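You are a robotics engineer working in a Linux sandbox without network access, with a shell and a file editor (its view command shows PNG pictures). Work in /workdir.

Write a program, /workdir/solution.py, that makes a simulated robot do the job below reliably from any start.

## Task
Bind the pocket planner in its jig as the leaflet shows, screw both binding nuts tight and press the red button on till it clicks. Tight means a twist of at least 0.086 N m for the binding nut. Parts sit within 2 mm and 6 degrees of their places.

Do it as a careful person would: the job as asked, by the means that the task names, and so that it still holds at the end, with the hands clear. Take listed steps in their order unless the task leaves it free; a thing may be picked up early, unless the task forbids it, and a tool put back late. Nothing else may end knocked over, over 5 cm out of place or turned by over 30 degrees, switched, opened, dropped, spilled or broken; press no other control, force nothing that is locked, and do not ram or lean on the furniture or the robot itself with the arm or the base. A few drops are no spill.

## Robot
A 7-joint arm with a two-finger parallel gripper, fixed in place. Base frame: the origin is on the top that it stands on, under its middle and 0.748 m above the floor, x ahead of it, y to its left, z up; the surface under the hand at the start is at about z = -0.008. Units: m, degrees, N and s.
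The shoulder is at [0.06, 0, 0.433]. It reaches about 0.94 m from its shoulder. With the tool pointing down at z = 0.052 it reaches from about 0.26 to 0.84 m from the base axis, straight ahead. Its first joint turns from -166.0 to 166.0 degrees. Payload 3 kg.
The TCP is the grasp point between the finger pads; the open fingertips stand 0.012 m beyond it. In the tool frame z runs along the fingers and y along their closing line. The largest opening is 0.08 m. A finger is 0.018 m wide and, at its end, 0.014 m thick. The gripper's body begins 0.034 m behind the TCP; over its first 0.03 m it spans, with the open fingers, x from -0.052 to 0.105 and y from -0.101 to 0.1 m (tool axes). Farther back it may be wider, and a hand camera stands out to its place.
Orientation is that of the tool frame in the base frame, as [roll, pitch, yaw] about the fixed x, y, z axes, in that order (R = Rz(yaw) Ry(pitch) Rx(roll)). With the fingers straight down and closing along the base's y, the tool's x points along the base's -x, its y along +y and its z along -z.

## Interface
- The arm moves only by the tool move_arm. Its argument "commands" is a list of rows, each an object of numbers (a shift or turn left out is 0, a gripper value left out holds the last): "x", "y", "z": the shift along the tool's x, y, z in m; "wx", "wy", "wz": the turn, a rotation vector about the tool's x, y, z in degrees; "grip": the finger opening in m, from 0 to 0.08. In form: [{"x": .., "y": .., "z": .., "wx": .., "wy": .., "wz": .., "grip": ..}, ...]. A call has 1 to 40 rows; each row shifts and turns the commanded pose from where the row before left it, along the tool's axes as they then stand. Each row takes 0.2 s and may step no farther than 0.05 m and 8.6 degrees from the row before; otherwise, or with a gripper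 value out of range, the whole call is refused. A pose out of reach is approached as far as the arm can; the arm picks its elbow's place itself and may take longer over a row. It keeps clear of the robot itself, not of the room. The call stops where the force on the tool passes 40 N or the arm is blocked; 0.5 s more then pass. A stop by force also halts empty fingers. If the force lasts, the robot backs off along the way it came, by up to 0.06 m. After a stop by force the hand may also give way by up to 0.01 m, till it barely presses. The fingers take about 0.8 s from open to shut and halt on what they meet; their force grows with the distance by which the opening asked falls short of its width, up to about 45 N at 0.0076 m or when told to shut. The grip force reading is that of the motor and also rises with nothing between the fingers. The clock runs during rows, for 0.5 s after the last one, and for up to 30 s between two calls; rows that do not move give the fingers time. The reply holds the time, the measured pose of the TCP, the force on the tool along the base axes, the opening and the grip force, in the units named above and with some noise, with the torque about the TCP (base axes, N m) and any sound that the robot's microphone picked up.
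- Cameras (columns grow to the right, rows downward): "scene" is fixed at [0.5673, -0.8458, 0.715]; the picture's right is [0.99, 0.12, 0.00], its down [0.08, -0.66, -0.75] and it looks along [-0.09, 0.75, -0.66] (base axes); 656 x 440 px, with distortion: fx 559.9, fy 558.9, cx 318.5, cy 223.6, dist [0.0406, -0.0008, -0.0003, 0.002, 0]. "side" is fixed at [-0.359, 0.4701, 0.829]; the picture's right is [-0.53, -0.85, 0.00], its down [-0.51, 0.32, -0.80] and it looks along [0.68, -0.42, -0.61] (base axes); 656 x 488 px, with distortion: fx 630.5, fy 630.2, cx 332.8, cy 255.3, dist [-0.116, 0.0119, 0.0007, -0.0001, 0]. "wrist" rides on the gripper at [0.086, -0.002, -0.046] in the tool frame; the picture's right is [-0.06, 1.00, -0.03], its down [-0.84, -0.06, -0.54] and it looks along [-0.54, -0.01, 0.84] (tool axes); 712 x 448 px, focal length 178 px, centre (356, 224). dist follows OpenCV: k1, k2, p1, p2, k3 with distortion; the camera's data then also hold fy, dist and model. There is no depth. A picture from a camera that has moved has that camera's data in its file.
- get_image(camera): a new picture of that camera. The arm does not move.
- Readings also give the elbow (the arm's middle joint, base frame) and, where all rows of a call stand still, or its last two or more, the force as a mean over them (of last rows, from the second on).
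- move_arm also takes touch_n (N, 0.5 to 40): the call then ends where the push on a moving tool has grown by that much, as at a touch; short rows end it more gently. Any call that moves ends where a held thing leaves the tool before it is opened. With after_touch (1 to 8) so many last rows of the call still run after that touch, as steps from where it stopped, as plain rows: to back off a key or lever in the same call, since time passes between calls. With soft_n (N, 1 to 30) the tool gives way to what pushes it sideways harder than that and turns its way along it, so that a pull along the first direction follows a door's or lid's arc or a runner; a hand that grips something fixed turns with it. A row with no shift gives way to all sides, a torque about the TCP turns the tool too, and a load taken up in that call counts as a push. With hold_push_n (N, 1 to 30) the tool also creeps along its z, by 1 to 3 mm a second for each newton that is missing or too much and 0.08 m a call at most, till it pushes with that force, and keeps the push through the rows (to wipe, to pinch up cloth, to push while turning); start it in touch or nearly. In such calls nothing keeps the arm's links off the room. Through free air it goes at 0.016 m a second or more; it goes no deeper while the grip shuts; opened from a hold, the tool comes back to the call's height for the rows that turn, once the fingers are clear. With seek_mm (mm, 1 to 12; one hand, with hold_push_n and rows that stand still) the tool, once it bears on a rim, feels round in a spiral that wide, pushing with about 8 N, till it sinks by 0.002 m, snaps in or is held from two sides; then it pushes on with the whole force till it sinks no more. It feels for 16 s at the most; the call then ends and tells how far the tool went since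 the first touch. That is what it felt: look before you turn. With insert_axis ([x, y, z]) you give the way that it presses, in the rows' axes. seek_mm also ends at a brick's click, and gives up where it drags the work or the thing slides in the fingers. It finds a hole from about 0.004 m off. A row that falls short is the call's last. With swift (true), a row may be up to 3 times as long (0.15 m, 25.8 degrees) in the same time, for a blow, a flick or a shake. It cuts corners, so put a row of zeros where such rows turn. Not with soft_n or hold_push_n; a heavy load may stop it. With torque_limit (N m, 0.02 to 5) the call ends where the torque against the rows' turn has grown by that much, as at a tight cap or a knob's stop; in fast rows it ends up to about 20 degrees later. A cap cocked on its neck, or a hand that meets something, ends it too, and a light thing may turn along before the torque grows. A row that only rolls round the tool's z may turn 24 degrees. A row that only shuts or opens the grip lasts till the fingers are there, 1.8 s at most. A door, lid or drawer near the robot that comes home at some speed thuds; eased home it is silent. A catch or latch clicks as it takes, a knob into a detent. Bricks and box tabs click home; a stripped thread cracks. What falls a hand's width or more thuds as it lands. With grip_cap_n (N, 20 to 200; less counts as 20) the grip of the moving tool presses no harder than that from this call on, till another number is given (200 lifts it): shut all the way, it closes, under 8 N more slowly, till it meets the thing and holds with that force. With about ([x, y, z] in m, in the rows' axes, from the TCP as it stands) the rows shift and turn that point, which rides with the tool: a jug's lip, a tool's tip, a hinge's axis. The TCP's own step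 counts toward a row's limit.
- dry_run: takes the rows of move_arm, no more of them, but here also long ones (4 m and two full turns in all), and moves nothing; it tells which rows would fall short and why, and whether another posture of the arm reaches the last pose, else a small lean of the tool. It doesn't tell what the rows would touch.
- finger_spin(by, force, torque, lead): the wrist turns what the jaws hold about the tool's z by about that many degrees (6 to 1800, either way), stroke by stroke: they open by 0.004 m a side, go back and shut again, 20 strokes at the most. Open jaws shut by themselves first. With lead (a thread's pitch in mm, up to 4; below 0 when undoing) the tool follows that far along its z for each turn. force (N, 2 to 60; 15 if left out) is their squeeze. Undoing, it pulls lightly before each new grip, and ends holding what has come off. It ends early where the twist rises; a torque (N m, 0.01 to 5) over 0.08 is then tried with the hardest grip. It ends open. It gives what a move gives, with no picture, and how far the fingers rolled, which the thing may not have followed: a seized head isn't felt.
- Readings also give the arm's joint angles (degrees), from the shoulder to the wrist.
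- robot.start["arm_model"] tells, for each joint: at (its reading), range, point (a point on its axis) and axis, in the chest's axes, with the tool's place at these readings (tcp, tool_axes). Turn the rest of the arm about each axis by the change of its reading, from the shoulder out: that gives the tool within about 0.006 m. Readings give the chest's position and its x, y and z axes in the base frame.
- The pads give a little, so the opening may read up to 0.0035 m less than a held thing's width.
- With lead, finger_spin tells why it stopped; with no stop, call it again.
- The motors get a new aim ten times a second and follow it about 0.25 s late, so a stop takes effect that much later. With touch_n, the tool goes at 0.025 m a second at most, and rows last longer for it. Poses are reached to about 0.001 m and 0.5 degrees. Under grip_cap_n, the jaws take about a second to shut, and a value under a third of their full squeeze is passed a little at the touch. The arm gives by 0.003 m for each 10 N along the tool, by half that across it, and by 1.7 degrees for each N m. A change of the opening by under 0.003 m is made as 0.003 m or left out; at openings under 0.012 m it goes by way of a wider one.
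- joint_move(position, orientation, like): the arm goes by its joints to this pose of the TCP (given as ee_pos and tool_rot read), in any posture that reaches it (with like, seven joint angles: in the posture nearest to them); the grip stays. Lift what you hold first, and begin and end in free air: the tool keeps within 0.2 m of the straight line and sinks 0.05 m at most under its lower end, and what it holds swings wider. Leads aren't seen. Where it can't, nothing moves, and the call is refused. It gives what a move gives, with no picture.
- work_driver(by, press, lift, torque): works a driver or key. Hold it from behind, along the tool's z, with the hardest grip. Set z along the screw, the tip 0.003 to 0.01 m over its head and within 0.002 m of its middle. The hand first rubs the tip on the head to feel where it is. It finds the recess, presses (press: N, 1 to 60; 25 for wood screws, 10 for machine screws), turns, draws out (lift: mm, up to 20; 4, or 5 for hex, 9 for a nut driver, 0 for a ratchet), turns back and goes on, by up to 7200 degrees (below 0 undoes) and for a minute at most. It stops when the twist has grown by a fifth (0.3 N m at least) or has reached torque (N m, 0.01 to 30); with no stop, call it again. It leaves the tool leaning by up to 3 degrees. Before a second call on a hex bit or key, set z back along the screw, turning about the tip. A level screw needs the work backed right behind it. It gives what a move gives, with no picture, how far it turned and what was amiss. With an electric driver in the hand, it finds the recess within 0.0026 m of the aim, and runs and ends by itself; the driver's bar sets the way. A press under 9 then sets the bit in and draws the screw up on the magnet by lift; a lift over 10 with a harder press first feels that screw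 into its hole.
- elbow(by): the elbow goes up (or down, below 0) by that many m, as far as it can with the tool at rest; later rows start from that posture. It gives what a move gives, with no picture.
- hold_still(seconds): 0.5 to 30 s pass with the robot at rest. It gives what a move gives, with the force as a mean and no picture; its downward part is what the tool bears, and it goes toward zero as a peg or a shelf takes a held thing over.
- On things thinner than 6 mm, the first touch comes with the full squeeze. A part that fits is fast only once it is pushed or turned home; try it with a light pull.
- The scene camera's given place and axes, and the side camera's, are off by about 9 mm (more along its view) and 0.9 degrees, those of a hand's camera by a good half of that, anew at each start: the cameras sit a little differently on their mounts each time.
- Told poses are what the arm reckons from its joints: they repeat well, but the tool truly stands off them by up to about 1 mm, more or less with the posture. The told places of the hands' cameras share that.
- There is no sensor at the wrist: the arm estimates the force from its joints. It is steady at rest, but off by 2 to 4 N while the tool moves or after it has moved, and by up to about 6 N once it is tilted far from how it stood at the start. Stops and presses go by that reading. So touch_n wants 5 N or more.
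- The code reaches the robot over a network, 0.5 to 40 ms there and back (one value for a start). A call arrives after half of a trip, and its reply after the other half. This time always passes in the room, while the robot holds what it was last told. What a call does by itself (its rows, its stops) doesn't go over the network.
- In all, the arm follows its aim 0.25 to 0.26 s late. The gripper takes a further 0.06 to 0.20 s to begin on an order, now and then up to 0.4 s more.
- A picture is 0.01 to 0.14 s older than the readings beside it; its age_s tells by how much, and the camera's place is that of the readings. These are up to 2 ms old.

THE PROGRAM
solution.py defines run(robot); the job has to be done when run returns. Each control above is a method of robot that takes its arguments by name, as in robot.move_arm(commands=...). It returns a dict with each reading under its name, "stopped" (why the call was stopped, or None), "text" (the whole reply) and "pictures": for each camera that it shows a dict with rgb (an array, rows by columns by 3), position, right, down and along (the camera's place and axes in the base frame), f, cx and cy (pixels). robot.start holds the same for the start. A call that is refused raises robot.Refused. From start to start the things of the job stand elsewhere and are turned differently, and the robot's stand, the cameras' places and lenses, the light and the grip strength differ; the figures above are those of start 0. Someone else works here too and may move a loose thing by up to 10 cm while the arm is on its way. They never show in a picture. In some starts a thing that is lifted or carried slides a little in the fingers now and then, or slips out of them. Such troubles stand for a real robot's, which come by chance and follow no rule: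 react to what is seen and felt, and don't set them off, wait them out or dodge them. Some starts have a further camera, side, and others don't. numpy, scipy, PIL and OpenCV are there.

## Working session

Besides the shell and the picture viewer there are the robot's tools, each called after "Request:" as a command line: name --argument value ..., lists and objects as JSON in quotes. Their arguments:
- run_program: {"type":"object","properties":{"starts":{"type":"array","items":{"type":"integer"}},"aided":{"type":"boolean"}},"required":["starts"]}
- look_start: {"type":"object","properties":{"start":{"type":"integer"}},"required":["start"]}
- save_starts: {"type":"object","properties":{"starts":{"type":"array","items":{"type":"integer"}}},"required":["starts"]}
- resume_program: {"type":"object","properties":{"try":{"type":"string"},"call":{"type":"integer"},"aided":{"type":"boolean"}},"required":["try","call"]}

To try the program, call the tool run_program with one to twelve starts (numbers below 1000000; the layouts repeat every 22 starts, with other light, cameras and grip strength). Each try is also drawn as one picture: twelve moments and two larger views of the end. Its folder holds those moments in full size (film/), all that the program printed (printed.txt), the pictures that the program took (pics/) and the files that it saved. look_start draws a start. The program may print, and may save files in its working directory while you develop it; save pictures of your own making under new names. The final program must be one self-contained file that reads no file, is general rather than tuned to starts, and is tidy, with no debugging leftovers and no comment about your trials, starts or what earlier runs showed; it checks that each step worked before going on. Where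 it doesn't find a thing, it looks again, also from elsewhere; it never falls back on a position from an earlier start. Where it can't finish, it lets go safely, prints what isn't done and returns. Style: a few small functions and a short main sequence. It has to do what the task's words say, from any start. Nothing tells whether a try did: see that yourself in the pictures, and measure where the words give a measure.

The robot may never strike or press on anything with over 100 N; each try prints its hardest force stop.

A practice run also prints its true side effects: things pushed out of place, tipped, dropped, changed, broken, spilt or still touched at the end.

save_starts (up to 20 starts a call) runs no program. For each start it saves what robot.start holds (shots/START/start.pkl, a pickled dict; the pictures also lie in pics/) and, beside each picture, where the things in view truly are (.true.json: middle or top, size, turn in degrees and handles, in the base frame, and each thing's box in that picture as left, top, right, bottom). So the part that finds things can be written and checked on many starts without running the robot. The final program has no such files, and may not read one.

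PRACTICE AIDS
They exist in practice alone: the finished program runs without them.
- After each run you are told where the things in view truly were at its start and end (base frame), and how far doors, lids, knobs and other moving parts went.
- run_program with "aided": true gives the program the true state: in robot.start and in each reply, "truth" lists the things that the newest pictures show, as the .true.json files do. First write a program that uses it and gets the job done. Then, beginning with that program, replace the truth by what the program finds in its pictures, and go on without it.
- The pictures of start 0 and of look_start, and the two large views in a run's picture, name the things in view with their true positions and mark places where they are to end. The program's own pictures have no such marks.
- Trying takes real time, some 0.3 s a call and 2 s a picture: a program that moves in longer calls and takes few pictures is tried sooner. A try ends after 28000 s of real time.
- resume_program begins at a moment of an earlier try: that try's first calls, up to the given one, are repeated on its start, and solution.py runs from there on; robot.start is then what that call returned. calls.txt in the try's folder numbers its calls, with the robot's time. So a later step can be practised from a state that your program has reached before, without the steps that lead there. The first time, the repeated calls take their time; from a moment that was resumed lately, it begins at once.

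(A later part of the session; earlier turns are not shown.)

```bash
cd /workdir && cat src/10_head.py src/20_models.py src/30_vision.py
```

```text
"""Bind the pocket planner: stack it in the jig, screw on the nuts, press on the button.

Every part is measured by fitting the edges of a small model to the hand camera's pictures.
Poses are 4 x 4 matrices in metres. Models are in nominal millimetres, with z up from the
part's underside; their true scale is measured together with the camera's mount.
"""
from collections import namedtuple
from contextlib import suppress
from copy import copy
from functools import cache, partial
from heapq import heappop, heappush
from itertools import chain, islice, product

import cv2
import numpy as np
from numpy.linalg import inv, norm
from scipy.optimize import linear_sum_assignment, minimize
from scipy.spatial.transform import Rotation


class Trouble(Exception):
    """A step did not work."""


# ---------------------------------------------------------------- geometry

def shift(x=0.0, y=0.0, z=0.0):
    pose = np.eye(4)
    pose[:3, 3] = x, y, z
    return pose


def turn(x=0.0, y=0.0, z=0.0):
    """The turn by a rotation vector in degrees."""
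    pose = np.eye(4)
    pose[:3, :3] = cv2.Rodrigues(np.radians([x, y, z]))[0]
    return pose


def scaled(size):
    return np.diag([size, size, size, 1])


def apply(pose, points):
    return np.asarray(points, float) @ pose[:3, :3].T + pose[:3, 3]


def place(pose):
    return pose[:3, 3]


def rotvec(pose):
    return Rotation.from_matrix(pose[:3, :3]).as_rotvec(degrees=True)


def bearing(vector):
    return np.degrees(np.arctan2(vector[1], vector[0]))


def heading(pose):
    return bearing(pose[:2, 0])


def unit(vectors):
    return vectors / (norm(vectors, axis=-1, keepdims=True) + 1e-12)


def at_height(points, z):
    return np.column_stack([points, np.full(len(points), z)])


def levelled(pose):
    return shift(*place(pose)) @ turn(z=heading(pose))


def level_at(pose, z):
    """The level plane at this height, with its origin over or under the pose."""
    return shift(*place(pose)[:2], z)


def slant(pose):
    return np.degrees(np.arccos(np.clip(pose[2, 2], -1, 1)))


def apart(first, second):
    """The level distance between two poses."""
    return norm((place(first) - place(second))[:2])


def both_ways(poses):
    return [pose @ turn(z=flip) for pose in poses for flip in (0, 180)]


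def facing(pose, other):
    """The pose turned round if that makes it head more like the other."""
    return max(both_ways([pose]), key=lambda way: way[:3, 0] @ other[:3, 0])


def match(pattern, spots):
    """The level pose, with scale, that lays most points of a pattern on the spots."""
    pattern, spots = pattern[:, :2] @ [1, 1j], spots[:, :2] @ [1, 1j]
    spin, centre = 1, spots.mean()
    for _ in range(8):
        gaps = abs(spin * pattern[:, None] + centre - spots)
        rows, columns = linear_sum_assignment(gaps ** 2)
        spin, centre = np.polyfit(pattern[rows], spots[columns], 1, w=1 / np.hypot(gaps[rows, columns], 0.008))
    return shift(centre.real, centre.imag) @ turn(z=np.angle(spin, True)) @ scaled(abs(spin))


def raised(pose, height):
    return shift(z=height) @ pose


def spun(pose, angle):
    """The pose turned about the upright through itself."""
    return shift(*place(pose)) @ turn(z=angle) @ shift(*-place(pose)) @ pose


# ---------------------------------------------------------------- models

Prism = namedtuple("Prism", "outline bottom top solid", defaults=[True])
Part = namedtuple("Part", "name colour model")


def slab(half_x, half_y, bottom, top, centre=(0, 0)):
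    return Prism(centre + np.array([(-1, -1), (1, -1), (1, 1), (-1, 1)]) * [half_x, half_y], bottom, top)


def rod(centre, radius, bottom, top):
    angles = np.radians(np.arange(0, 360, 15))
    return Prism(centre + radius * np.c_[np.cos(angles), np.sin(angles)], bottom, top)


def hole(centre, radius, top):
    return Prism(rod(centre, radius, 0, 0).outline[::-1], 0, top, False)


def punched(thickness):
    return [slab(27.75, 49.7, 0, thickness)] + [hole(post, 3.35, thickness) for post in POSTS]


def posts(bottom):
    return [prism for post in POSTS for prism in (rod(post, 2.48, bottom, 40.9), rod(post, 1.46, POST_TOP, POST_TOP))]


def guide(side_x, side_y):
    corner = [(28.9, 37), (34.4, 37), (34.4, 56.4), (17, 56.4), (17, 50.9), (28.9, 50.9)]
    return Prism((np.array(corner) * [side_x, side_y])[::side_x * side_y], -8, 5)


def middle(fitting):
    """The middle of a nut or button at this pose."""
    return apply(fitting, (0, 0, 0.006))


def tray(half_x, half_y, wall):
    return [slab(half_x, half_y, 0, 8), slab(half_x, 2.5, 8, wall, (0, half_y - 2.5))]


RISERS = list(product((-90, 0, 90), (-72, 72)))
TRAY, SMALL_TRAY = tray(132.5, 142.5, 33) + [slab(16, 36, 8, 16, riser) for riser in RISERS], tray(70, 24.5, 26)
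POSTS, STUD = [(-19, 30), (-19, -30)], (12, 0)
GUIDE_TOP, POST_SHOULDER, POST_TOP, STUD_TOP = 5, 33.4, 42.2, 37
JIG = [slab(59.55, 79.6, -25.3, -8.15), slab(22.7, 44.7, -8, 0)] + [guide(*s) for s in product((1, -1), (1, -1))]
BACK = [slab(27.75, 49.7, 0, 3)] + posts(3)
FRONT = punched(3) + [rod(STUD, 3, 3, 6.5)]
PAGE, DIVIDER = punched(4), punched(1.5)
NUT = Part("binding nut", "brass", [rod((0, 0), 4.6, 0, 4), rod((0, 0), 8.3, 4, 10.9)])
BUTTON = Part("button", "red", [hole((0, 0), 3.2, 0), rod((0, 0), 7.9, 0, 7), rod((0, 0), 6.5, 9, 9)])

# Rough tints: log of red / green, log of blue / green, a quarter of the log of brightness.
TINTS = {"cover": (-0.3, 0.3, -0.55), "page": (0.1, -0.1, -0.05), "pink": (1.05, 0.2, -0.1),
         "purple": (0.65, 0.8, -0.2), "green": (-0.6, -1.1, -0.2), "yellow": (0.3, -1.8, -0.1),
         "orange": (1.0, -1.45, -0.1)}
DIVIDERS = list(TINTS)[2:]
# The directions of those tints, in degrees, as the leaflet prints them.
INKS = {"pink": 16, "purple": 59, "green": -124, "yellow": -77, "orange": -40, "cover": 110}


# ---------------------------------------------------------------- seeing

class Calibration:
    """How the hand camera truly sits, and how many metres a model's millimetre is."""

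    def __init__(self):
        self.mount, self.mm = np.eye(4), 0.001


class View:
    """A picture and its camera; `blocks` are corner sets of what hides the scene in it."""

    def __init__(self, picture, calibration, blocks=()):
        self.rgb, self.focal, self.calibration = picture["rgb"], picture["f"], calibration
        self.centre = np.array([picture["cx"], picture["cy"]]) - 0.5
        self.told = shift(*picture["position"])
        axes = np.c_[picture["right"], picture["down"], picture["along"]]
        self.told[:3, :3] = Rotation.from_matrix(axes).as_matrix()
        self.light = cv2.GaussianBlur((self.rgb.astype(np.float32) / 255) ** 2.2, (0, 0), 0.6)
        self.hidden = np.pad(np.zeros_like(self.rgb[3:-3, 3:-3, 0]), 3, constant_values=1)
        for corners in blocks:
            self.paint(self.hidden, corners, 5)

    @property
    def pose(self):
        return self.told @ self.calibration.mount

    def pixels(self, points):
        local = apply(inv(self.pose), points)
        return local[..., :2] / np.maximum(local[..., 2:], 0.005) * self.focal + self.centre

    def rays(self, pixels):
        return unit(at_height((pixels - self.centre) / self.focal, 1)) @ self.pose[:3, :3].T

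    def paint(self, mask, points, rim):
        hull = cv2.convexHull(np.round(self.pixels(points)).astype(np.int32))
        cv2.fillConvexPoly(mask, hull, 1)
        cv2.polylines(mask, [hull], True, 1, rim)

    def silhouette(self, things, rim):
        """A mask of some things, each a model and its pose."""
        mask = np.zeros_like(self.hidden)
        for model, pose in things:
            for prism in model:
                self.paint(mask, apply(pose, prism_corners(prism) * self.calibration.mm), rim)
        return mask

    def without(self, things, rim=3):
        view = copy(self)
        view.hidden = self.hidden | self.silhouette(things, rim)
        return view


def sample(image, pixels, how=cv2.INTER_CUBIC):
    grid = pixels.astype(np.float32).reshape(len(pixels), -1, 2)
    values = cv2.remap(image, grid, None, how, borderMode=cv2.BORDER_REPLICATE)
    return values.reshape(pixels.shape[:-1] + image.shape[2:])


def prism_edges(view, prism, frame):
    """Rows of point, direction and doubt (pixels) along the edges that face the camera."""
    eye = apply(inv(frame), place(view.pose))
    corners, height = prism.outline, prism.top - prism.bottom
    sides = np.roll(corners, -1, 0) - corners
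    faces = ((eye[:2] - corners) * sides[:, ::-1]) @ [1, -1] > 0
    counts = np.maximum(norm(sides, axis=1) // 2.5, 1).astype(int)
    side = np.repeat(np.arange(len(sides)), counts)
    spots = corners[side] + sides[side] * np.concatenate([(np.arange(n) + 0.5) / n for n in counts])[:, None]
    top, bottom = at_height(spots, prism.top), at_height(spots, prism.bottom)
    along = at_height(unit(sides[side]), 0)
    wall = abs(unit(np.cross(top - eye, along))[:, 2]) * height * view.focal / norm(top - eye, axis=1)
    wall *= faces[side]
    if not prism.solid:
        exits = spots + (eye[:2] - spots) * height / eye[2] - corners.mean(0)
        wall *= norm(exits, axis=1) < norm(spots - corners.mean(0), axis=1)
    wide, sharp = wall > 3, np.zeros(len(wall))
    rows = [np.c_[top, along, sharp][wide | (wall == 0) & (faces[side] | (eye[2] > prism.top))], np.c_[bottom, along, sharp][wide],
            np.c_[(top + bottom) / 2, along, wall / 2][~wide & (wall > 0)]]
    for i in np.nonzero(faces != np.roll(faces, 1))[0] if wall.max() > 6 and prism.solid else ():
        rows += [[[*corners[i], z, 0, 0, 1, 0]] for z in np.arange(prism.bottom + 2, prism.top - 1, 2)]
    return np.vstack(rows)


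def model_edges(view, model, pose):
    """The unhidden edge points of a model: places, directions, doubts and prism numbers."""
    if (inv(pose) @ view.pose)[2, 3] < 0:
        pose = pose @ turn(x=180)
        model = [prism._replace(bottom=-prism.top, top=-prism.bottom) for prism in reversed(model)]
    frame = pose @ scaled(view.calibration.mm)
    hidden, rows = view.hidden.copy(), []
    for number, prism in reversed(list(enumerate(model))):
        edges = prism_edges(view, prism, frame)
        if len(edges):
            edges = edges[sample(hidden, view.pixels(apply(frame, edges[:, :3])), cv2.INTER_NEAREST) == 0]
        rows.append(at_height(edges, number))
        if prism.solid:
            view.paint(hidden, apply(frame, prism_corners(prism)), 3)
    rows = np.vstack(rows)
    return apply(frame, rows[:, :3]), rows[:, 3:6] @ pose[:3, :3].T, rows[:, 6], rows[:, 7]


def prism_corners(prism):
    return np.vstack([at_height(prism.outline, z) for z in (prism.bottom, prism.top)])


def find_edges(view, points, directions, reach):
    """Seek each edge across its direction: unit normals, offsets (NaN for none) and contrasts."""
    pixels = view.pixels(points)
    along = unit(view.pixels(points + 1e-4 * directions) - pixels)
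    across, steps = along[:, ::-1] * [-1, 1], np.arange(-reach - 1, reach + 1.1, 0.5)
    line = pixels[:, None] + across[:, None] * steps[:, None]
    before, middle, after = (sample(view.light, line + k * along[:, None]) for k in (-1, 0, 1))
    profile = np.maximum(before + middle + after, 0) / 3
    slope = profile[:, 2:] - profile[:, :-2]
    rise, level = norm(slope, axis=2), profile[:, 2:-2].mean(2) + 0.004
    left, peak, right = rise[:, :-2], rise[:, 1:-1], rise[:, 2:]
    strength = peak / level ** 0.55
    good = (peak >= left) & (peak > right) & (strength > 0.03) & (peak > norm(after - before, axis=2)[:, 2:-2])
    merit = good * np.sqrt(strength) * np.exp(-0.5 * (steps[2:-2] / reach) ** 2)
    best = np.arange(len(points)), merit.argmax(1)
    offsets = steps[2:-2] + 0.25 * (left - right) / np.minimum(left - 2 * peak + right, -1e-9)
    contrast = np.tanh(2 * slope[:, 1:-1].mean(2) / level)
    return across, np.where(good[best], offsets[best], np.nan), contrast[best]


def edge_equations(view, model, pose, reach):
    """Rows of: slopes by pose (6), camera mount (6), scale and glare; offset, doubt, prism."""
    points, directions, doubts, numbers = model_edges(view, model, pose)
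    if not len(points):
        return np.zeros((0, 17))
    across, offsets, contrast = find_edges(view, points, directions, reach)
    local, arms = apply(inv(view.pose), points), points - place(pose)
    pull = np.c_[across, -(across * local[:, :2]).sum(1) / local[:, 2]] * view.focal / local[:, 2:]
    world = pull @ view.pose[:3, :3].T
    return np.c_[world, np.radians(np.cross(arms, world)), -pull, np.radians(np.cross(pull, local)),
                 (arms * world).sum(1), -contrast, offsets + 0.1 * contrast, doubts, numbers]


Fit = namedtuple("Fit", "pose body detail whole")


def fit(views, model, pose, rise=0.01, tilt=0.0, grow=0.0, reach=6, calibrate=False):
    """Fit a model to the views. `rise`, `tilt` and `grow` say how unsure its height, level and size are.

    The result tells which share of the edges was found: of its body, of its details and of the whole.
    """
    calibration = views[0].calibration
    freedom = np.r_[0.02, 0.02, rise, tilt, tilt, 20, np.repeat([0.005, 1], 3) * calibrate, grow, 0.1]
    total = np.zeros(14)
    for span in np.round(2 * np.geomspace(reach, 1.5, 6)) / 2:
        rows = np.vstack([edge_equations(view, model, pose, span) for view in views])
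        found = rows[np.isfinite(rows[:, 14])]
        slopes, offsets, step = found[:, :14] * freedom, found[:, 14], np.zeros(14)
        for spread in np.geomspace(span, span / 5, 5):
            weighted = slopes.T / (spread ** 2 + found[:, 15] ** 2 + (offsets - slopes @ step) ** 2) / 4
            step = np.linalg.solve(weighted @ slopes + np.eye(14), weighted @ offsets - total)
        total[:13] += step[:13]
        step = step * freedom
        pose = shift(*place(pose) + step[:3]) @ turn(*step[3:6]) @ shift(*-place(pose)) @ pose
        if calibrate:
            calibration.mount = calibration.mount @ shift(*step[6:9]) @ turn(*step[9:12])
            calibration.mm *= 1 + step[12]
        else:
            pose = pose @ scaled(1 + step[12])
    hits = abs(rows[:, 14] - rows[:, 13] * step[13]) < 0.65 + rows[:, 15] + 0.0002 * norm(rows[:, :3], axis=1)
    body = rows[:, 16] == 0
    return Fit(pose, *(hits[some].sum() / max(some.sum(), 20) for some in (body, ~body, body | ~body)))


def edge_field(view, plane, steps):
    """The edges on a grid in a plane, as complex numbers with doubled angles."""
    points = apply(plane, np.stack([*np.meshgrid(steps, steps), np.zeros((len(steps),) * 2)], -1))
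    pixels = view.pixels(points)
    shade = cv2.GaussianBlur(np.log(sample(view.light, pixels, cv2.INTER_LINEAR) + 0.01), (0, 0), 1)
    slope = cv2.Sobel(shade, -1, 1, 0) + 1j * cv2.Sobel(shade, -1, 0, 1)
    slope = (slope - 0.6 * slope.mean(2, keepdims=True)) ** 2
    return slope.sum(2) / (abs(slope).sum(2) + 0.05) * (sample(view.hidden, pixels, cv2.INTER_NEAREST) == 0)


def search(view, model, plane, radius, count):
    """The poses on a plane, within `radius` of its origin, at which the model's outline matches best."""
    mm, body = view.calibration.mm, model[0]
    size = norm(body.outline, axis=1).max()
    half = int(np.clip(size / 1.6, 10, 50))
    pitch = size * mm / half
    steps = np.arange(-radius - size * mm, radius + size * mm, pitch)
    field = edge_field(view, plane @ shift(z=body.top * mm), steps)
    field = np.dstack([field.real, field.imag]).astype(np.float32)
    outline = body.outline @ [1, 1j] * mm / pitch
    sides = np.roll(outline, -1) - outline
    spots = outline + sides * np.linspace(0.05, 0.95, 24)[:, None]
    yaws, scores = np.arange(0, 180 if len(outline) == 4 else 1, 3), []
    for spin in np.exp(1j * np.radians(yaws)):
        kernel, cells = np.zeros((2 * half + 1,) * 2, complex), np.round(spots * spin) + half * (1 + 1j)
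        np.add.at(kernel, (cells.imag.astype(int), cells.real.astype(int)), -(sides * spin / abs(sides)) ** 2)
        kernel = np.dstack([kernel.real, kernel.imag]).astype(np.float32) / spots.size
        scores.append(cv2.matchTemplate(field, kernel, cv2.TM_CCORR))
    best, which = np.max(scores, 0), np.argmax(scores, 0)
    peaks = np.argwhere((best == cv2.dilate(best, np.ones((7, 7)))) & (best > 0.25))
    peaks = sorted(map(tuple, peaks), key=lambda peak: -best[peak])[:count]
    return [plane @ shift(steps[j + half], steps[i + half]) @ turn(z=yaws[which[i, j]]) for i, j in peaks]


def quality(found):
    return found.body + found.detail


def tints_at(view, points):
    """The tint at each point, NaN where it is hidden."""
    pixels = view.pixels(points)
    shade = np.log(sample(view.light, pixels, cv2.INTER_LINEAR) + 0.01)
    tints = np.stack([shade[..., 0] - shade[..., 1], shade[..., 2] - shade[..., 1], shade.max(-1) / 4], -1)
    return np.where(sample(view.hidden, pixels, cv2.INTER_NEAREST)[..., None], np.nan, tints)


def sheet_tint(view, pose):
    """The tint of a sheet's face, and how patchy the face is."""
    face = at_height(list(product(range(-12, 21, 4), range(-42, 43, 6))), 2) * view.calibration.mm
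    tints = tints_at(view, apply(pose, face))
    tints = tints[np.isfinite(tints[:, 0])]
    if len(tints) < len(face) / 2:
        return np.zeros(3), np.inf
    tint = np.median(tints, 0)
    return tint, np.percentile(norm((tints - tint)[:, :2], axis=1), 70) / (1 + norm(tint[:2]))


def see_sheets(views, plane, radius):
    """Fits and tints of the sheets in some distant views, each sheet once."""
    seen, kept = [], []
    for view in views:
        for guess in search(view, PAGE, plane, radius, 24):
            found = max((fit([view], DIVIDER, pose, tilt=4, reach=3) for pose in both_ways([guess])), key=quality)
            seen.append((found, *sheet_tint(view, found.pose)))
    for found, tint, patchy in sorted(seen, key=lambda entry: -quality(entry[0]) - entry[0].body):
        if found.body > 0.7 and patchy < 0.2 and all(apart(found.pose, f.pose) > 0.03 for f, _ in kept):
            kept.append((found, tint))
    return kept


def distinctness(views, model, pose):
    """How well colour alone tells the model's silhouette from what is round it, from 0 to 1."""
    scores = []
    for view in views:
        mask = view.silhouette([(model, pose)], 1)
        near = np.nonzero(cv2.dilate(mask, np.ones((7, 7))) > view.hidden)
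        if not 30 < mask[near].sum() < len(near[0]) - 30:
            return 0
        shade = np.log(view.light[near] + 0.003)
        shade -= shade.mean(0)
        scores.append((shade @ np.linalg.lstsq(shade, mask[near], rcond=None)[0]).std() / mask[near].std())
    return np.mean(scores)


def on_rim(views, model, spot):
    """The pose near the spot in which a round model, lying on its rim, stands out best."""
    def pose(x):
        return shift(*spot + 0.003 * x[:3]) @ turn(z=30 * x[3]) @ turn(x=90) @ shift(z=-0.006)

    starts = [np.eye(5, 4) + [0, 0, 0, yaw] for yaw in range(0, 12, 2)]
    ends = [minimize(lambda x: -distinctness(views, model, pose(x)), start[0], method="Nelder-Mead",
                     options={"initial_simplex": start, "maxfev": 80}) for start in starts]
    return pose(min(ends, key=lambda end: end.fun).x)


def see_fittings(views, planes, radius):
    """Colours and poses of the nuts and buttons in two views, be they upright, upside down or on their rims."""
    seen, tried, kept = [], [], []
    for view, plane in product(views, planes):
        for guess, flip in product(search(view, [rod((0, 0), 8.2, 0, 3)], plane, radius, 5), (0, 1)):
            red = tints_at(view, apply(guess, [(0.005, 0, 0.003), (-0.005, 0, 0.003)]))[:, 0].mean() > 1.2
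            part = BUTTON if red else NUT
            found = fit(views, part.model, guess @ turn(x=180 * flip) @ shift(z=-0.007), reach=4)
            seen.append((found.whole + 0.08 * flip, distinctness(views, part.model, found.pose), part, found.pose))
    for edges, distinct, part, pose in sorted(seen, key=lambda entry: -entry[0] - 2 * entry[1]):
        if distinct > 0.6 and all(apart(pose, other) > 0.014 for other in tried):
            tried.append(pose)
            lying = on_rim(views, part.model, middle(pose)) if edges < 0.7 else pose
            say('    fitting', part.colour, place(pose) * 1e3, slant(pose), edges, distinct, distinctness(views, part.model, lying), bearing(lying[:3, 2]))
            if distinctness(views, part.model, lying) > max(distinct + 0.03, 0.8):
                kept.append((part.colour, lying))
            elif edges + distinct > 1.4:
                kept.append((part.colour, pose))
    return kept


def stereo_points(first, second):
    """Where the features that two views share are."""
    sift = cv2.SIFT_create(contrastThreshold=0.02)
    (spots, looks), (twins, twin_looks) = (sift.detectAndCompute(v.rgb, 1 - v.hidden) for v in (first, second))
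    pairs = [a for a, b in cv2.BFMatcher().knnMatch(looks, twin_looks, k=2) if a.distance < 0.8 * b.distance]
    rays = first.rays(np.array([spots[pair.queryIdx].pt for pair in pairs]))
    others = second.rays(np.array([twins[pair.trainIdx].pt for pair in pairs]))
    base, normals = place(second.pose) - place(first.pose), np.cross(rays, others)
    depths = (np.cross(base, others) * normals).sum(1) / (normals ** 2).sum(1)
    return (place(first.pose) + rays * depths[:, None])[(abs(unit(normals) @ base) < 0.003) & (depths > 0.1)]


def leaning_plane(points, desk):
    """The leaning plane that holds the most points: origin on the desk, y up it, z out of its face."""
    a, b, c = points[np.random.default_rng(0).integers(len(points), size=(3, 1000))]
    normals = unit(np.cross(b - a, c - a))
    near = (abs(((points[:, None] - a) * normals).sum(2)) < 0.004) & (abs(abs(normals[:, 2]) - 0.5) < 0.3)
    face = points[near[:, near.sum(0).argmax()]]
    if len(face) < 20:
        return None
    normal = np.linalg.svd(face - face.mean(0))[2][2]
    normal *= np.sign(normal[2])
    pose = shift(*face.mean(0)) @ turn(z=bearing(normal) + 90) @ turn(x=np.degrees(np.arccos(normal[2])))
    return pose @ shift(y=(desk - pose[2, 3]) / pose[2, 1])


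def read_dividers(views, leaflet):
    """The colours that steps 4, 6, 8, 10 and 12 add after the cover of step 2, or None if they can't be read."""
    steps = np.array([(0, 0.248), (0.142, 0.248), (-0.142, 0.159), (0, 0.159), (0.142, 0.159), (-0.142, 0.248)])
    patches = (steps[:, None] + list(product((-0.005, 0, 0.005), repeat=2))).reshape(-1, 2)
    paper = apply(leaflet, at_height(list(product(np.arange(-0.1, 0.1, 0.01), np.arange(0.1, 0.28, 0.01))), 0))
    whites = [np.nanmedian(tints_at(view, paper), 0) for view in views]
    inks, readings = np.exp(1j * np.radians(list(INKS.values()))), {}
    for size, y in product(np.arange(0.8, 1.21, 0.025), np.arange(-0.012, 0.013, 0.004)):
        points = apply(leaflet, [at_height(patches * size + (x, y), 0) for x in np.arange(-0.2, 0.25, 0.004)])
        hues = np.nan_to_num([tints_at(view, points) - white for view, white in zip(views, whites)]) @ [1, 1j, 0]
        costs = abs((hues / np.maximum(abs(hues), 0.8)).reshape(len(views), -1, 6, 9, 1) - inks).mean(3)
        for cost in costs.min(0):
            order = tuple(linear_sum_assignment(cost[:5, :5])[1])
            readings[order] = min(readings.get(order, 1), cost[range(6), [*order, 5]].mean())
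    order = min(readings, key=readings.get)
    best, second = sorted([*readings.values(), 1])[:2]
    say('read', round(best, 2), round(second, 2), np.array(order))
    return [DIVIDERS[index] for index in order] if best < min(0.4, second - 0.1) else None
```

```bash
cd /workdir && cat src/40_arm.py src/45_ground.py
```

```text
# ---------------------------------------------------------------- moving

SHOULDER = np.array([0.06, 0, 0.433])
STAND_MIDDLE, STAND_HALF = (0, 0.042, 0), (0.137, 0.16, 0.087)
DOWN = turn(x=180)
FINGERTIP = 0.012
PALM = np.array(list(product((-0.025, 0.02), (-0.1, 0, 0.1), (-0.034, -0.064))))
BODY = np.array([*PALM, *product((-0.052, 0.105), (-0.025, 0.025), (-0.034, -0.064)),
                 *product((-0.05, 0.05), (-0.05, 0.05), (-0.15, -0.27))])


def hand_at(position, yaw, lean=0.0):
    """The tool pointing down with its camera toward `yaw`; a positive lean raises the camera."""
    return shift(*position) @ turn(z=yaw) @ DOWN @ turn(y=lean)


def azimuth(pose):
    return bearing(place(pose) - SHOULDER)


def distance(pose):
    return apart(pose, shift(*SHOULDER))


def polar(angle, radius, z):
    return np.array([SHOULDER[0] + radius * np.cos(np.radians(angle)), radius * np.sin(np.radians(angle)), z])


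def within(pose, near, far):
    """The pose moved toward or away from the robot until its distance is in this range."""
    spot = polar(azimuth(pose), np.clip(distance(pose), near, far), pose[2, 3])
    return shift(*spot - place(pose)) @ pose


def handy(hand):
    """Whether the hand is off the robot's stand, with the arm neither overstretched nor so folded that its wrist flips."""
    x, y, z = apply(inv(hand), SHOULDER)
    out, down = np.hypot(x, y) - 0.088, -z - 0.207
    on_stand = (abs(apply(hand, BODY) - STAND_MIDDLE) < STAND_HALF).all(1).any()
    return 0.238 < np.hypot(out, down) < 0.718 and out > 0.76 * down and not on_stand


def strain(hand):
    """By how many centimetres the wrist is nearer to the robot or farther from it than is comfortable."""
    return max(round(100 * abs(distance(hand @ shift(z=-0.2)) - 0.52)) - 22, 0)


def fingers(opening):
    """The corners of both fingers in the tool's frame."""
    section = [(0, FINGERTIP), (0.014, FINGERTIP), (0, -0.04), (0.028, -0.04)]
    return np.array([[(x, side * (opening / 2 + y), z) for x in (-0.009, 0.009) for y, z in section]
                     for side in (1, -1)])


@cache
def underside(opening, rim):
    """Points under the palm, the camera and the fingers, each made wider by the rim."""
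    boxes = [(-0.025, 0.02, 0, 0.1, -0.027), (-0.052, 0.105, 0, 0.025, -0.027)]
    boxes += [(-0.009, 0.009, opening / 2, opening / 2 + 0.0165 - 0.27 * z, z) for z in FINGERTIP - 0.008 * np.arange(5)]
    return np.array([(x, side * y, z) for x0, x1, y0, y1, z in boxes for side in (1, -1)
                     for x in np.linspace(x0 - rim, x1 + rim, int((x1 - x0) / 0.004) + 3)
                     for y in np.linspace(y0 - rim, y1 + rim, int((y1 - y0) / 0.004) + 3)])


class Arm:
    """The robot's controls, worked by poses in the base frame."""

    def __init__(self, robot):
        self.robot, self.reply, self.calibration = robot, robot.start, Calibration()
        self.aim, self.clicks = self.pose, 0

    @property
    def pose(self):
        angles = Rotation.from_euler("xyz", self.reply["tool_rot"], degrees=True)
        return shift(*self.reply["ee_pos"]) @ turn(*angles.as_rotvec(degrees=True))

    @property
    def twisted(self):
        """Whether the forearm has rolled so far that the arm may lurch."""
        return abs(self.reply["joint angles"][4]) > 60

    def path(self, goals, step=0.04, twist=8):
        """Poses along straight lines through the goals, turning the way that the wrist has room."""
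        path, wrist = [self.aim], self.reply["joint angles"][6]
        for goal in goals:
            start = path[-1]
            spin = (heading(goal) - heading(start) + 180) % 360 - 180
            wrist += azimuth(goal) - azimuth(start)
            if not -225 < wrist - spin < 135:
                spin += 360 * np.sign(wrist - spin)
            wrist -= spin
            way, rest = place(goal) - place(start), rotvec(inv(turn(z=spin) @ start) @ goal)
            count = int(max(norm(way) / step, (abs(spin) + norm(rest)) / twist) + 0.999)
            path += [shift(*t * way) @ spun(start, t * spin) @ turn(*t * rest) for t in np.arange(1, count + 1) / count]
        return path

    def rows(self, goals, step, twist):
        path = self.path(goals, step, twist)
        steps = [inv(a) @ b for a, b in zip(path, path[1:])]
        return [dict(zip(("x", "y", "z", "wx", "wy", "wz"), map(float, [*place(s), *rotvec(s)]))) for s in steps]

    def send(self, rows, **options):
        self.reply = self.robot.move_arm(commands=rows, **options)
        self.clicks += any(sound in str(self.reply.get("heard")) for sound in ("click", "snap"))
        if self.reply["stopped"]:
            self.aim = self.pose
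            if "left the tool" in self.reply["stopped"]:
                raise Trouble("it slipped out of the fingers")
        return not self.reply["stopped"]

    def try_move(self, *goals, step=0.04, twist=8, rest=0, **options):
        """Go through the goals; false if something stopped the tool on its way."""
        rows = self.rows(goals, step, twist) + [{"x": 0}] * rest
        if not all(self.send(rows[first:first + 40], **options) for first in range(0, len(rows), 40)):
            return False
        self.aim = goals[-1]
        return True

    def move(self, *goals, **options):
        """Go through the goals in free air and come to rest."""
        arrived = self.try_move(*goals, rest=2, **options)
        miss = inv(self.aim) @ self.pose
        if not arrived or norm(place(miss)) > 0.006 or norm(rotvec(miss)) > 4:
            self.aim = self.pose
            raise Trouble(self.reply["stopped"] or "the arm fell short")

    def descend(self, *goals, legs=1):
        """Go through the goals, slowly and with an eye on the force on the last legs."""
        self.move(*goals[:-legs])
        if norm(self.aim - goals[-1]) > 1e-6:
            self.move(*goals[-legs:], step=0.005, touch_n=12)

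    def pose_joints(self, goal, posture):
        """Go to the goal by the joints; false if there is no way."""
        angles = Rotation.from_matrix(goal[:3, :3]).as_euler("xyz", degrees=True).tolist()
        try:
            self.reply = self.robot.joint_move(position=place(goal).tolist(), orientation=angles, like=posture.tolist())
        except self.robot.Refused:
            say('Refused swing', self.reply["joint angles"])
            return False
        self.aim = self.pose if self.reply["stopped"] else goal
        if self.reply["stopped"]:
            raise Trouble(self.reply["stopped"])
        return True

    def swing(self, goal):
        """Go to the goal with the elbow up and the hand turned as far as the wrist allows, by stages if need be."""
        wrist = (azimuth(goal) - heading(goal) + 405) % 360 - 225
        posture = np.array([azimuth(goal), 20, 0, 130, 0, 40, np.clip(wrist, -195, 105)])
        for _ in range(3):
            if self.pose_joints(spun(goal, wrist - posture[6]), posture):
                return
            self.pose_joints(self.aim, np.r_[azimuth(self.aim), posture[1:]] / 2 + np.array(self.reply["joint angles"]) / 2)
            say('staged', self.reply["joint angles"])
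        self.move(goal)

    def feel(self, goal, force=5):
        """Creep toward the goal; false if the tool met something first."""
        return self.try_move(goal, step=0.0012, rest=1, touch_n=force)

    def reaches(self, *goals):
        return "fall short" not in self.robot.dry_run(commands=self.rows(goals, 0.2, 30))["text"]

    def settle(self, goal):
        """Come down onto the goal from just above it until friction in the joints leaves little error."""
        lead = np.zeros(3)
        for _ in range(5):
            aim = shift(*lead[:2]) @ spun(goal, lead[2])
            self.move(raised(aim, 0.008), aim)
            error = np.r_[(place(self.pose) - place(goal))[:2], rotvec(self.pose @ inv(goal))[2]]
            say('      settle', error * [1e3, 1e3, 1])
            if norm(error[:2]) < 0.00035 and abs(error[2]) < 0.3:
                return
            lead -= 0.6 * error

    def stir(self, centre, radius=0.0024):
        """Circle round `centre` in a shrinking spiral."""
        radii = np.linspace(radius, radius / 4, 18)
        self.try_move(centre, *[shift(r * np.cos(k), r * np.sin(k)) @ centre for k, r in enumerate(radii)], centre)

    def grip(self, opening, force=20):
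        self.send([{"grip": float(np.clip(opening, 0, 0.08))}], grip_cap_n=force)
        return self.reply["opening"]

    def spin(self, angle, torque):
        """Screw a nut on by this angle at the most; true if it resisted with the torque."""
        self.reply = self.robot.finger_spin(by=angle, force=15, torque=torque, lead=0.8)
        self.aim = self.pose
        say('    spin', self.reply.get("fingers rolled"), self.reply["opening"], self.reply["joint angles"], self.reply["text"][-60:].replace("\n", " "))
        return "torque asked for" in str(self.reply["stopped"])

    def holds(self):
        """Whether the fingers squeeze something, once everything has come to rest."""
        self.reply = self.robot.hold_still(seconds=1.5)
        return self.reply["opening"] > 0.0015 and self.reply["gripper_force"] > 8

    def look(self):
        """A picture from the hand camera."""
        blocks = [apply(self.pose, block) for block in (*fingers(self.reply["opening"]), PALM[::2])]
        return View(self.robot.get_image(camera="wrist")["pictures"]["wrist"], self.calibration, blocks)


# ---------------------------------------------------------------- room on the desk

# A sheet is dragged by pressing on a spot and pulling (both in its own millimetres), or swivelled by an angle.
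Drag = namedtuple("Drag", "press pull spin", defaults=[0])
PRESSES = list(product((0, -19, 19), (0, -38, 38)))
CELL, CELLS, TIP_RADIUS = 5, 35, 9
SLOPES = np.tan(np.radians(np.arange(-45, 46, 3)))
TILTS = np.array(list(product(SLOPES, repeat=2)))


class Ground:
    """The heights of some things on the desk, each a model and its pose."""

    def __init__(self, desk, things, mm):
        self.mm, self.grid = mm, np.full((3000, 3000), desk, np.float32)
        tops = [apply(pose, at_height(prism.outline, prism.top) * mm) for model, pose in things for prism in model]
        for top in sorted(tops, key=lambda top: top[:, 2].mean()):
            cv2.fillPoly(self.grid, [np.column_stack(self.cells(top)[::-1])], top[:, 2].mean())

    def cells(self, points):
        return tuple(np.round(1000 * points[..., axis] + 1500).astype(np.int32) % len(self.grid) for axis in (0, 1))

    def gaps(self, pose, points):
        """How far some points of a posed thing are above the ground."""
        points = apply(pose, points)
        return points[..., 2] - self.grid[self.cells(points)]

    def lows(self, pose):
        """How low a sheet's middle can lie with each of the TILTS, over each cell of a grid round its pose."""
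        x, y = CELL * (np.indices((2 * CELLS + 1,) * 2) - CELLS)
        lows = -self.gaps(levelled(pose), np.dstack([x, y, 0 * x]) * self.mm) / self.mm
        tilt = inv(levelled(pose)) @ pose
        under = (abs(x) < 28 * tilt[0, 0]) & (abs(y) < 50 * tilt[1, 1])
        lows[under] = np.minimum(lows, -(x * tilt[0, 2] + y * tilt[1, 2]) / tilt[2, 2])[under]
        lows = np.pad(lows[1:-1, 1:-1], 1, constant_values=999).astype(np.float32)
        for half, axis in (49.7, -1), (27.75, -2):
            lows = np.array([np.max([np.roll(lows, -k, axis) - float(slope) * k * CELL for k in range(-n, n + 1)], 0)
                             for slope, n in zip(SLOPES, (half / np.hypot(1, SLOPES) / CELL).astype(int))])
        return lows.reshape(-1, *x.shape)

    def drags(self, pose, possible):
        """Steady poses to which a sheet can be dragged, the easiest first, each with the first drag of the way."""
        lows = self.lows(pose)
        efforts, rests = dict(drag_efforts(lows)), np.degrees(np.arctan(TILTS[lows.argmin(0)]))
        queue, reached = [(0, CELLS, CELLS, ())], np.full(lows.shape[1:], np.inf)
        while queue:
            effort, i, j, first = heappop(queue)
            if effort > reached[i, j]:
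                continue
            if first and norm(rests[i, j]) < 20 and abs(rests[i - 1:i + 2, j - 1:j + 2] - rests[i, j]).max() < 4:
                spot = np.array([CELL * (i - CELLS), CELL * (j - CELLS), lows[:, i, j].min()]) * self.mm
                yield levelled(pose) @ shift(*spot) @ turn(rests[i, j, 1], -rests[i, j, 0]), first
            for (press, (di, dj)), costs in efforts.items():
                total = effort + 6
                for n in range(1, 9):
                    total += costs[i + (n - 1) * di, j + (n - 1) * dj]
                    drag = first or Drag(press, (n * di * CELL, n * dj * CELL))
                    if total == np.inf:
                        break
                    if total < reached[i + n * di, j + n * dj] and (first or possible(drag)):
                        reached[i + n * di, j + n * dj] = total
                        heappush(queue, (total, i + n * di, j + n * dj, drag))

    def swivels(self, pose, possible):
        """Poses to which a level sheet can be swivelled, each with its drag."""
        rim = at_height(list(product(range(-27, 28, 6), range(-49, 50, 7))), 0) * self.mm
        for spin in (20, -20, 35, -35, 50, -50) if slant(pose) < 3 else ():
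            gap = min(self.gaps(spun(pose, part * spin), rim).min() for part in (0.25, 0.5, 0.75, 1))
            if gap > -0.003 and possible(Drag((0, 0), (0, 0), spin)):
                yield spun(pose, 0.8 * spin), Drag((0, 0), (0, 0), spin)


def drag_efforts(lows):
    """For each press and direction, the effort of a step from each cell; endless where the sheet would catch or rear up."""
    (i, j), sines = np.indices(lows.shape[1:]), TILTS / np.hypot(1, TILTS)
    for press in PRESSES:
        pressed = lows + (sines @ press + TIP_RADIUS * norm(sines, axis=1))[:, None, None]
        tilt, height = pressed.argmin(0), pressed.min(0)
        steep = norm(TILTS[tilt], axis=2)
        for way in set(product((-1, 0, 1), repeat=2)) - {(0, 0)}:
            ahead = (i + way[0]) % len(i), (j + way[1]) % len(j)
            uphill = np.maximum(TILTS[tilt] @ way, 0)
            catches = lows[(tilt, *ahead)] - lows[tilt, i, j] > CELL * uphill + 2
            catches |= (steep[ahead] > 0.6) & (uphill > 0.2)
            risk = 6 * cv2.blur(catches.astype(float), (3, 3)) + 4 * steep + norm(press) / 150
            yield (press, way), np.where(catches, np.inf, norm(way) + risk + np.maximum(height - height[ahead] - 3, 0))


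def in_vain(drag, start, pose):
    """Whether a drag has left a sheet near its start and far short of its aim."""
    moved = inv(levelled(start)) @ pose
    done, aim = np.r_[1000 * place(moved)[:2], heading(moved)], np.r_[drag.pull, drag.spin]
    return norm(done) < 30 and abs(slant(start) - slant(pose)) < 8 and done @ aim < 0.55 * aim @ aim
```

```bash
cd /workdir && cat src/50_place.py
```

```text
# ---------------------------------------------------------------- the workplace

OVERVIEW_HEIGHT, SWING_HEIGHT = 0.42, 0.18


def backed(hand, rise):
    """The hand drawn up, and outward too if it is by the robot's stand."""
    return raised(within(hand, min(distance(hand) + 0.8 * rise, 0.35), 1), rise)


def aloft(pose):
    """The nearest place at which the hand can turn freely."""
    return raised(within(pose, 0.38, 1), max(SWING_HEIGHT - pose[2, 3], 0))


class Workplace:
    """Where the jig, the leaflet and the loose sheets are, and safe ways between them."""

    def __init__(self, arm):
        self.arm, self.jig, self.leaflet, self.ground = arm, None, None, None
        self.tints, self.loose, self.trays = dict(TINTS), [], []
        self.seat, self.stack, self.fitted = np.eye(4), 0, []

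    @property
    def mm(self):
        return self.arm.calibration.mm

    @property
    def desk(self):
        return self.jig[2, 3] - 28 * self.mm

    def stack_pose(self, height, spot=(0, 0)):
        return self.jig @ self.seat @ shift(*np.r_[spot, height] * self.mm)

    def height_of(self, pose):
        return (pose[2, 3] - self.jig[2, 3]) / self.mm

    def from_above(self, target, back, swing=0.0):
        """A picture from high up, `back` metres nearer to the robot than the target."""
        angle, radius = azimuth(target) + swing, max(distance(target), 0.47) - back
        self.visit(hand_at(polar(angle, radius, OVERVIEW_HEIGHT), angle + 180, 10))
        return self.arm.look()

    def overview(self, swing=0.0):
        return [self.from_above(self.jig, back, swing) for back in (0, 0.12, 0.2)]

    def find_work(self):
        """The middle of the sheets that the cameras show at the start."""
        views = [View(picture, Calibration()) for picture in self.arm.robot.start["pictures"].values()]
        sheets = [found for found, _ in see_sheets(views, shift(0.35, 0, 0.01), 0.7) if found.body > 0.85]
        say('work', len(sheets))
        return shift(*np.median([place(found.pose) for found in sheets], 0)) if sheets else self.arm.pose

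    def find_jig(self, work):
        for back, swing in (0.1, 0), (0.2, 0), (0.1, 12), (0.1, -12):
            view = self.from_above(work, back, swing)
            guesses = search(view, JIG, level_at(work, 0.02), 0.4, 8)
            found = max((fit([view], JIG, guess, rise=0.03, reach=3) for guess in guesses), key=quality, default=None)
            if found and found.body > 0.8 and found.detail > 0.5:
                return found.pose
        raise Trouble("the jig is not to be seen")

    def see_jig(self, view, rise=0.0):
        """Bring the jig's pose up to date from a view; false if the view doesn't show it."""
        def fitted(guess):
            stack = [slab(29, 59, 0, self.stack)] if self.stack else []
            return fit([view.without([(stack, guess)])], JIG, guess, rise=rise, reach=8)

        found = fitted(self.jig)
        if found.body < 0.85:
            guesses = search(view, JIG, self.jig, 0.13, 6)
            found = max([found, *map(fitted, guesses)], key=quality)
        say('    jig', err(found.pose, self.jig)[[0, 1, 2, 5]], found.body, found.detail)
        if found.body < 0.65:
            return False
        self.jig = facing(found.pose, self.jig)
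        return True

    def touch(self, spot, yaw, doubt=0.03, rubs=0):
        """Press lightly on a spot with the shut fingers, rubbing it if asked; gives its height."""
        arm, below = self.arm, hand_at(spot + [0, 0, FINGERTIP - doubt], yaw)
        arm.grip(0)
        arm.descend(raised(below, 2 * doubt + 0.03), raised(below, 2 * doubt))
        arm.feel(below)
        for _ in range(rubs):
            arm.stir(raised(below, arm.pose[2, 3] - below[2, 3] - 0.001), 0.006)
            arm.try_move(raised(arm.aim, 0.004))
            arm.feel(below)
        height = arm.pose[2, 3] - FINGERTIP
        arm.move(raised(arm.aim, 0.06))
        return height

    def calibrate(self):
        """Measure the camera's mount and the parts' scale on the jig; gives the views if they agree."""
        arm, yaw = self.arm, azimuth(self.jig) + 180
        self.visit(hand_at(place(self.jig) + [0, 0, 0.22], yaw, 20))
        views = [arm.look()]
        if not self.see_jig(views[0], rise=0.03):
            return None
        eye = place(views[0].pose)
        scale = (eye[2] - self.touch(place(self.jig), yaw, 0.06)) / (eye[2] - self.jig[2, 3])
        arm.grip(0.08)
        self.jig[:3, 3] = eye + (place(self.jig) - eye) * scale
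        arm.calibration.mm *= scale
        for height, spin in (0.13, 0), (0.06, 0), (0.1, -60), (0.1, 40), (0.1, 130):
            arm.move(hand_at(place(self.jig) + [0, 0, height], yaw + spin))
            views.append(arm.look())
            for reach in 16, 5:
                self.jig = levelled(fit(views, JIG, self.jig, rise=0, tilt=0.1, grow=0.05, reach=reach, calibrate=True).pose)
        checks = [fit([view], JIG, self.jig, rise=0, reach=3) for view in views]
        say('cal', self.mm * 1e3, place(self.jig) * 1e3, place(arm.calibration.mount) * 1e3, rotvec(arm.calibration.mount), np.array([(c.body, apart(c.pose, self.jig) * 1e3) for c in checks]).T.ravel())
        return views if all(check.body > 0.65 and apart(check.pose, self.jig) < 0.0015 for check in checks) else None

    def survey(self):
        """Find the jig and the leaflet; gives the order of the dividers that the leaflet shows."""
        work = self.find_work()
        for _ in range(4):
            self.arm.calibration = Calibration()
            self.jig = work = self.find_jig(work)
            if close_views := self.calibrate():
                break
        else:
            raise Trouble("the jig could not be measured")
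        views = []
        for swing in 0, 10, -10, 5:
            views += self.overview(swing)
            points = np.vstack([stereo_points(*pair) for pair in zip(views[-3:], views[-2:])])
            points = points[(points[:, 2] > self.desk + 0.05) & (norm(points - place(self.jig), axis=1) < 0.5)]
            self.leaflet = leaning_plane(points, self.desk) if len(points) else None
            say('leaflet', len(points), self.leaflet is not None and (heading(self.leaflet), 90 - slant(self.leaflet), apply(inv(levelled(self.leaflet)), place(self.jig))))
            order = self.leaflet is not None and read_dividers(views, self.leaflet)
            if order and self.take_stock(views):
                self.jig = facing(self.jig, self.leaflet)
                self.find_trays(close_views + views)
                return order
        raise Trouble("the leaflet and the sheets could not be made out")

    def sheets_in(self, views):
        seen = see_sheets(views, level_at(self.jig, self.desk + 0.016), 0.5)
        return [(found, tint) for found, tint in seen if (inv(self.leaflet) @ found.pose)[2, 3] > 0]

    def take_stock(self, views):
        """Tell the twelve sheets apart and learn how their colours look here; false if some are missing."""
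        seen = self.sheets_in(views)
        colours = ["cover"] * 2 + ["page"] * 5 + DIVIDERS
        if len(seen) < len(colours):
            return False
        costs = np.array([[norm(tint - TINTS[colour]) ** 2 - quality(found) - found.body for found, tint in seen]
                          for colour in colours])
        chosen = [(colour, *seen[index]) for colour, index in zip(colours, linear_sum_assignment(costs)[1])]
        say('stock', len(seen), [(c, int(f.body * 100), int(f.detail * 100), round(float(norm(t - TINTS[c])), 2)) for c, f, t in chosen], [(int(f.body * 100), int(f.detail * 100)) for f, t in seen if not any(f is c[1] for c in chosen)])
        if any(found.detail < 0.35 for _, found, _ in chosen[2:]):
            return False
        self.loose = sorted(((colour, found.pose) for colour, found, _ in chosen),
                            key=lambda entry: apart(entry[1], self.jig) + (distance(entry[1]) < 0.3))
        self.tints = {colour: np.mean([tint for c, _, tint in chosen if c == colour], 0) for colour in TINTS}
        return True

    def on_riser(self, pose):
        return slant(pose) < 6 and abs(pose[2, 3] - self.desk - 0.019) < 0.008

    def things(self):
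        """Models and poses of the jig, the planner and the loose parts."""
        planner = [slab(27.75, 53.7, 0, self.stack, (0, -4)), *posts(0)] if self.stack else []
        planner += [rod(spot, 8.3, self.stack, self.stack + 11) for spot in self.fitted]
        sheets = [([slab(27.75, 49.7, 0, 7)], pose) for colour, pose in self.loose if colour in TINTS and self.on_riser(pose)]
        fittings = [([rod((0, 0), 8.5, -6, 6)], shift(*middle(pose))) for colour, pose in self.loose if colour not in TINTS]
        return [(JIG + planner, self.jig)] + sheets + fittings

    def free_risers(self):
        """The tops of the three handiest risers that no sheet lies on."""
        tops = [levelled(pose @ shift(*np.r_[riser, 16] * self.mm)) for _, pose in self.trays[:2] for riser in RISERS]
        tops = [top for top in tops if all(apart(top, pose) > 0.05 for _, pose in self.things())]
        return sorted(tops, key=lambda top: abs(distance(top) - 0.5))[:3]

    def find_trays(self, views):
        """Lay a tray under the sheets on either side of the jig, and seek the small tray."""
        plane = level_at(self.jig, self.desk) @ turn(z=heading(self.leaflet))
        spots = apply(inv(plane), [place(pose) for _, pose in self.loose])
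        sizes = [scaled(size) for size in np.arange(0.85, 1.2, 0.03)]
        big = [[plane @ match(np.array(RISERS) * self.mm, half) @ size for size in sizes[4:8]]
               for half in np.split(spots[spots[:, 0].argsort()], 2)]
        small = [facing(guess, plane) for size in sizes for guess in search(views[-2], SMALL_TRAY, plane @ size, 0.25, 3)]
        for model, guesses in zip((TRAY, TRAY, SMALL_TRAY), (*big, small)):
            views = [view.without(self.things() + self.trays) for view in views]
            found = max((fit(views, model, guess, rise=0, grow=0.02, reach=4) for guess in guesses), key=quality)
            say('    tray', err(found.pose, guesses[0])[[0, 1, 5]], found.pose[2, 2], found.body, found.detail)
            self.trays.append((model, found.pose))

    def see_ground(self, views):
        """Bring the sheets and trays near the hand up to date, and map the ground."""
        for index, (colour, pose) in enumerate(self.loose):
            if colour in TINTS and apart(pose, self.arm.pose) < 0.18:
                found = fit(views, DIVIDER if colour in DIVIDERS else PAGE, pose, tilt=3)
                self.loose[index] = colour, found.pose if found.body > 0.8 and self.on_riser(found.pose) else pose
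        views = [view.without(self.things()) for view in views]
        for index, (model, pose) in enumerate(self.trays):
            if apart(pose, self.arm.pose) < 0.25:
                guesses = [pose] + [facing(guess, pose) for guess in search(views[0], model, pose, 0.11, 3)]
                found = max((fit(views, model, guess, rise=0, reach=10) for guess in guesses), key=quality)
                say('    tray', index, err(found.pose, pose)[[0, 1, 5]], found.whole, fit(views, model, pose, rise=0, reach=1.5).whole)
                if found.whole > max(fit(views, model, pose, rise=0, reach=1.5).whole + 0.04, 0.5):
                    self.trays[index] = model, found.pose
        self.ground = Ground(self.desk, self.trays + self.things(), self.mm)

    def colours_of(self, tint):
        """The colours that a tint may stand for."""
        gaps = {colour: norm(known - tint) for colour, known in self.tints.items()}
        return [colour for colour in gaps if gaps[colour] <= 1.2 * min(gaps.values())]

    def clear(self, hand):
        """Whether the hand's body keeps off the leaflet."""
        corners = apply(inv(self.leaflet) @ hand, BODY)
        return not ((corners[:, 2] < 0.008) & (abs(corners[:, 0]) < 0.27)).any()

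    def route(self, start, goal):
        """The way to carry a part: up, across at the least safe height, and down."""
        ends = [raised(pose, 0.012 * (pose[2, 3] < self.desk + 0.08)) for pose in (start, goal)]
        for height in self.desk + np.array([0.095, 0.13, 0.17, 0.22]):
            way = [backed(pose, max(height - pose[2, 3], 0)) for pose in ends]
            way[1:1] = [within(pose, 0.37, 0.72) for pose in way]
            if all(self.clear(pose) for pose in self.arm.path(way) if pose[2, 3] > height - 0.001):
                break
        return [ends[0], *way, ends[1], goal]

    def carry(self, goal):
        self.arm.descend(*self.route(self.arm.aim, goal), legs=2)
        if self.arm.twisted:
            self.visit(goal)

    def approach(self, goal):
        return [aloft(self.arm.aim), aloft(goal), backed(goal, max(0.1 - goal[2, 3], 0)), goal]

    def has_room(self, hand, opening, rim=0.0):
        """Whether the hand keeps off everything, but for what its fingertips may just touch."""
        return handy(hand) and self.clear(hand) and self.ground.gaps(hand, underside(opening, rim)).min() > -0.0045

    def can_reach(self, hand):
        return self.arm.reaches(*self.approach(hand))

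    def can_carry(self, hand, goal):
        return self.arm.reaches(*self.approach(hand), *self.route(hand, goal))

    def visit(self, goal):
        """Take the empty hand to the goal, over everything on the desk."""
        start, (up, over, *down) = self.arm.aim, self.approach(goal)
        nearby = start[2, 3] > 0.075 and apart(start, goal) < 0.1 and norm(rotvec(inv(start) @ goal)) < 30
        if not nearby or self.arm.twisted:
            self.arm.try_move(backed(start, max(0.1 - start[2, 3], 0)), up, rest=1)
            self.arm.swing(over)
        self.arm.descend(*down)

    def view_of(self, target, yaw=None, height=0.1):
        """A picture from close above the target, with the camera toward `yaw` or else toward the robot."""
        lean = np.interp(distance(target), (0.25, 0.35, 0.7, 0.8), (25, 12, 12, -10)) if yaw is None else 12
        hand = hand_at(place(target), azimuth(target) + 180 if yaw is None else yaw) @ shift(-0.045)
        hand = raised(within(hand, 0.32 if yaw is None else 0.38, 0.72), height) @ turn(y=lean)
        while not self.clear(hand):
            hand = shift(*0.01 * self.leaflet[:3, 2]) @ hand
        self.visit(hand)
        return self.arm.look()

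    def two_views(self, spot):
        """Pictures from either side of a spot."""
        across = shift(*place(within(spot, 0.22, 0.8))) @ turn(z=azimuth(spot))
        height = self.desk + (0.15 if apart(spot, self.jig) < 0.1 else 0.1) - spot[2, 3]
        return [self.view_of(across @ shift(y=y), height=height) for y in (-0.04, 0.04)]
```

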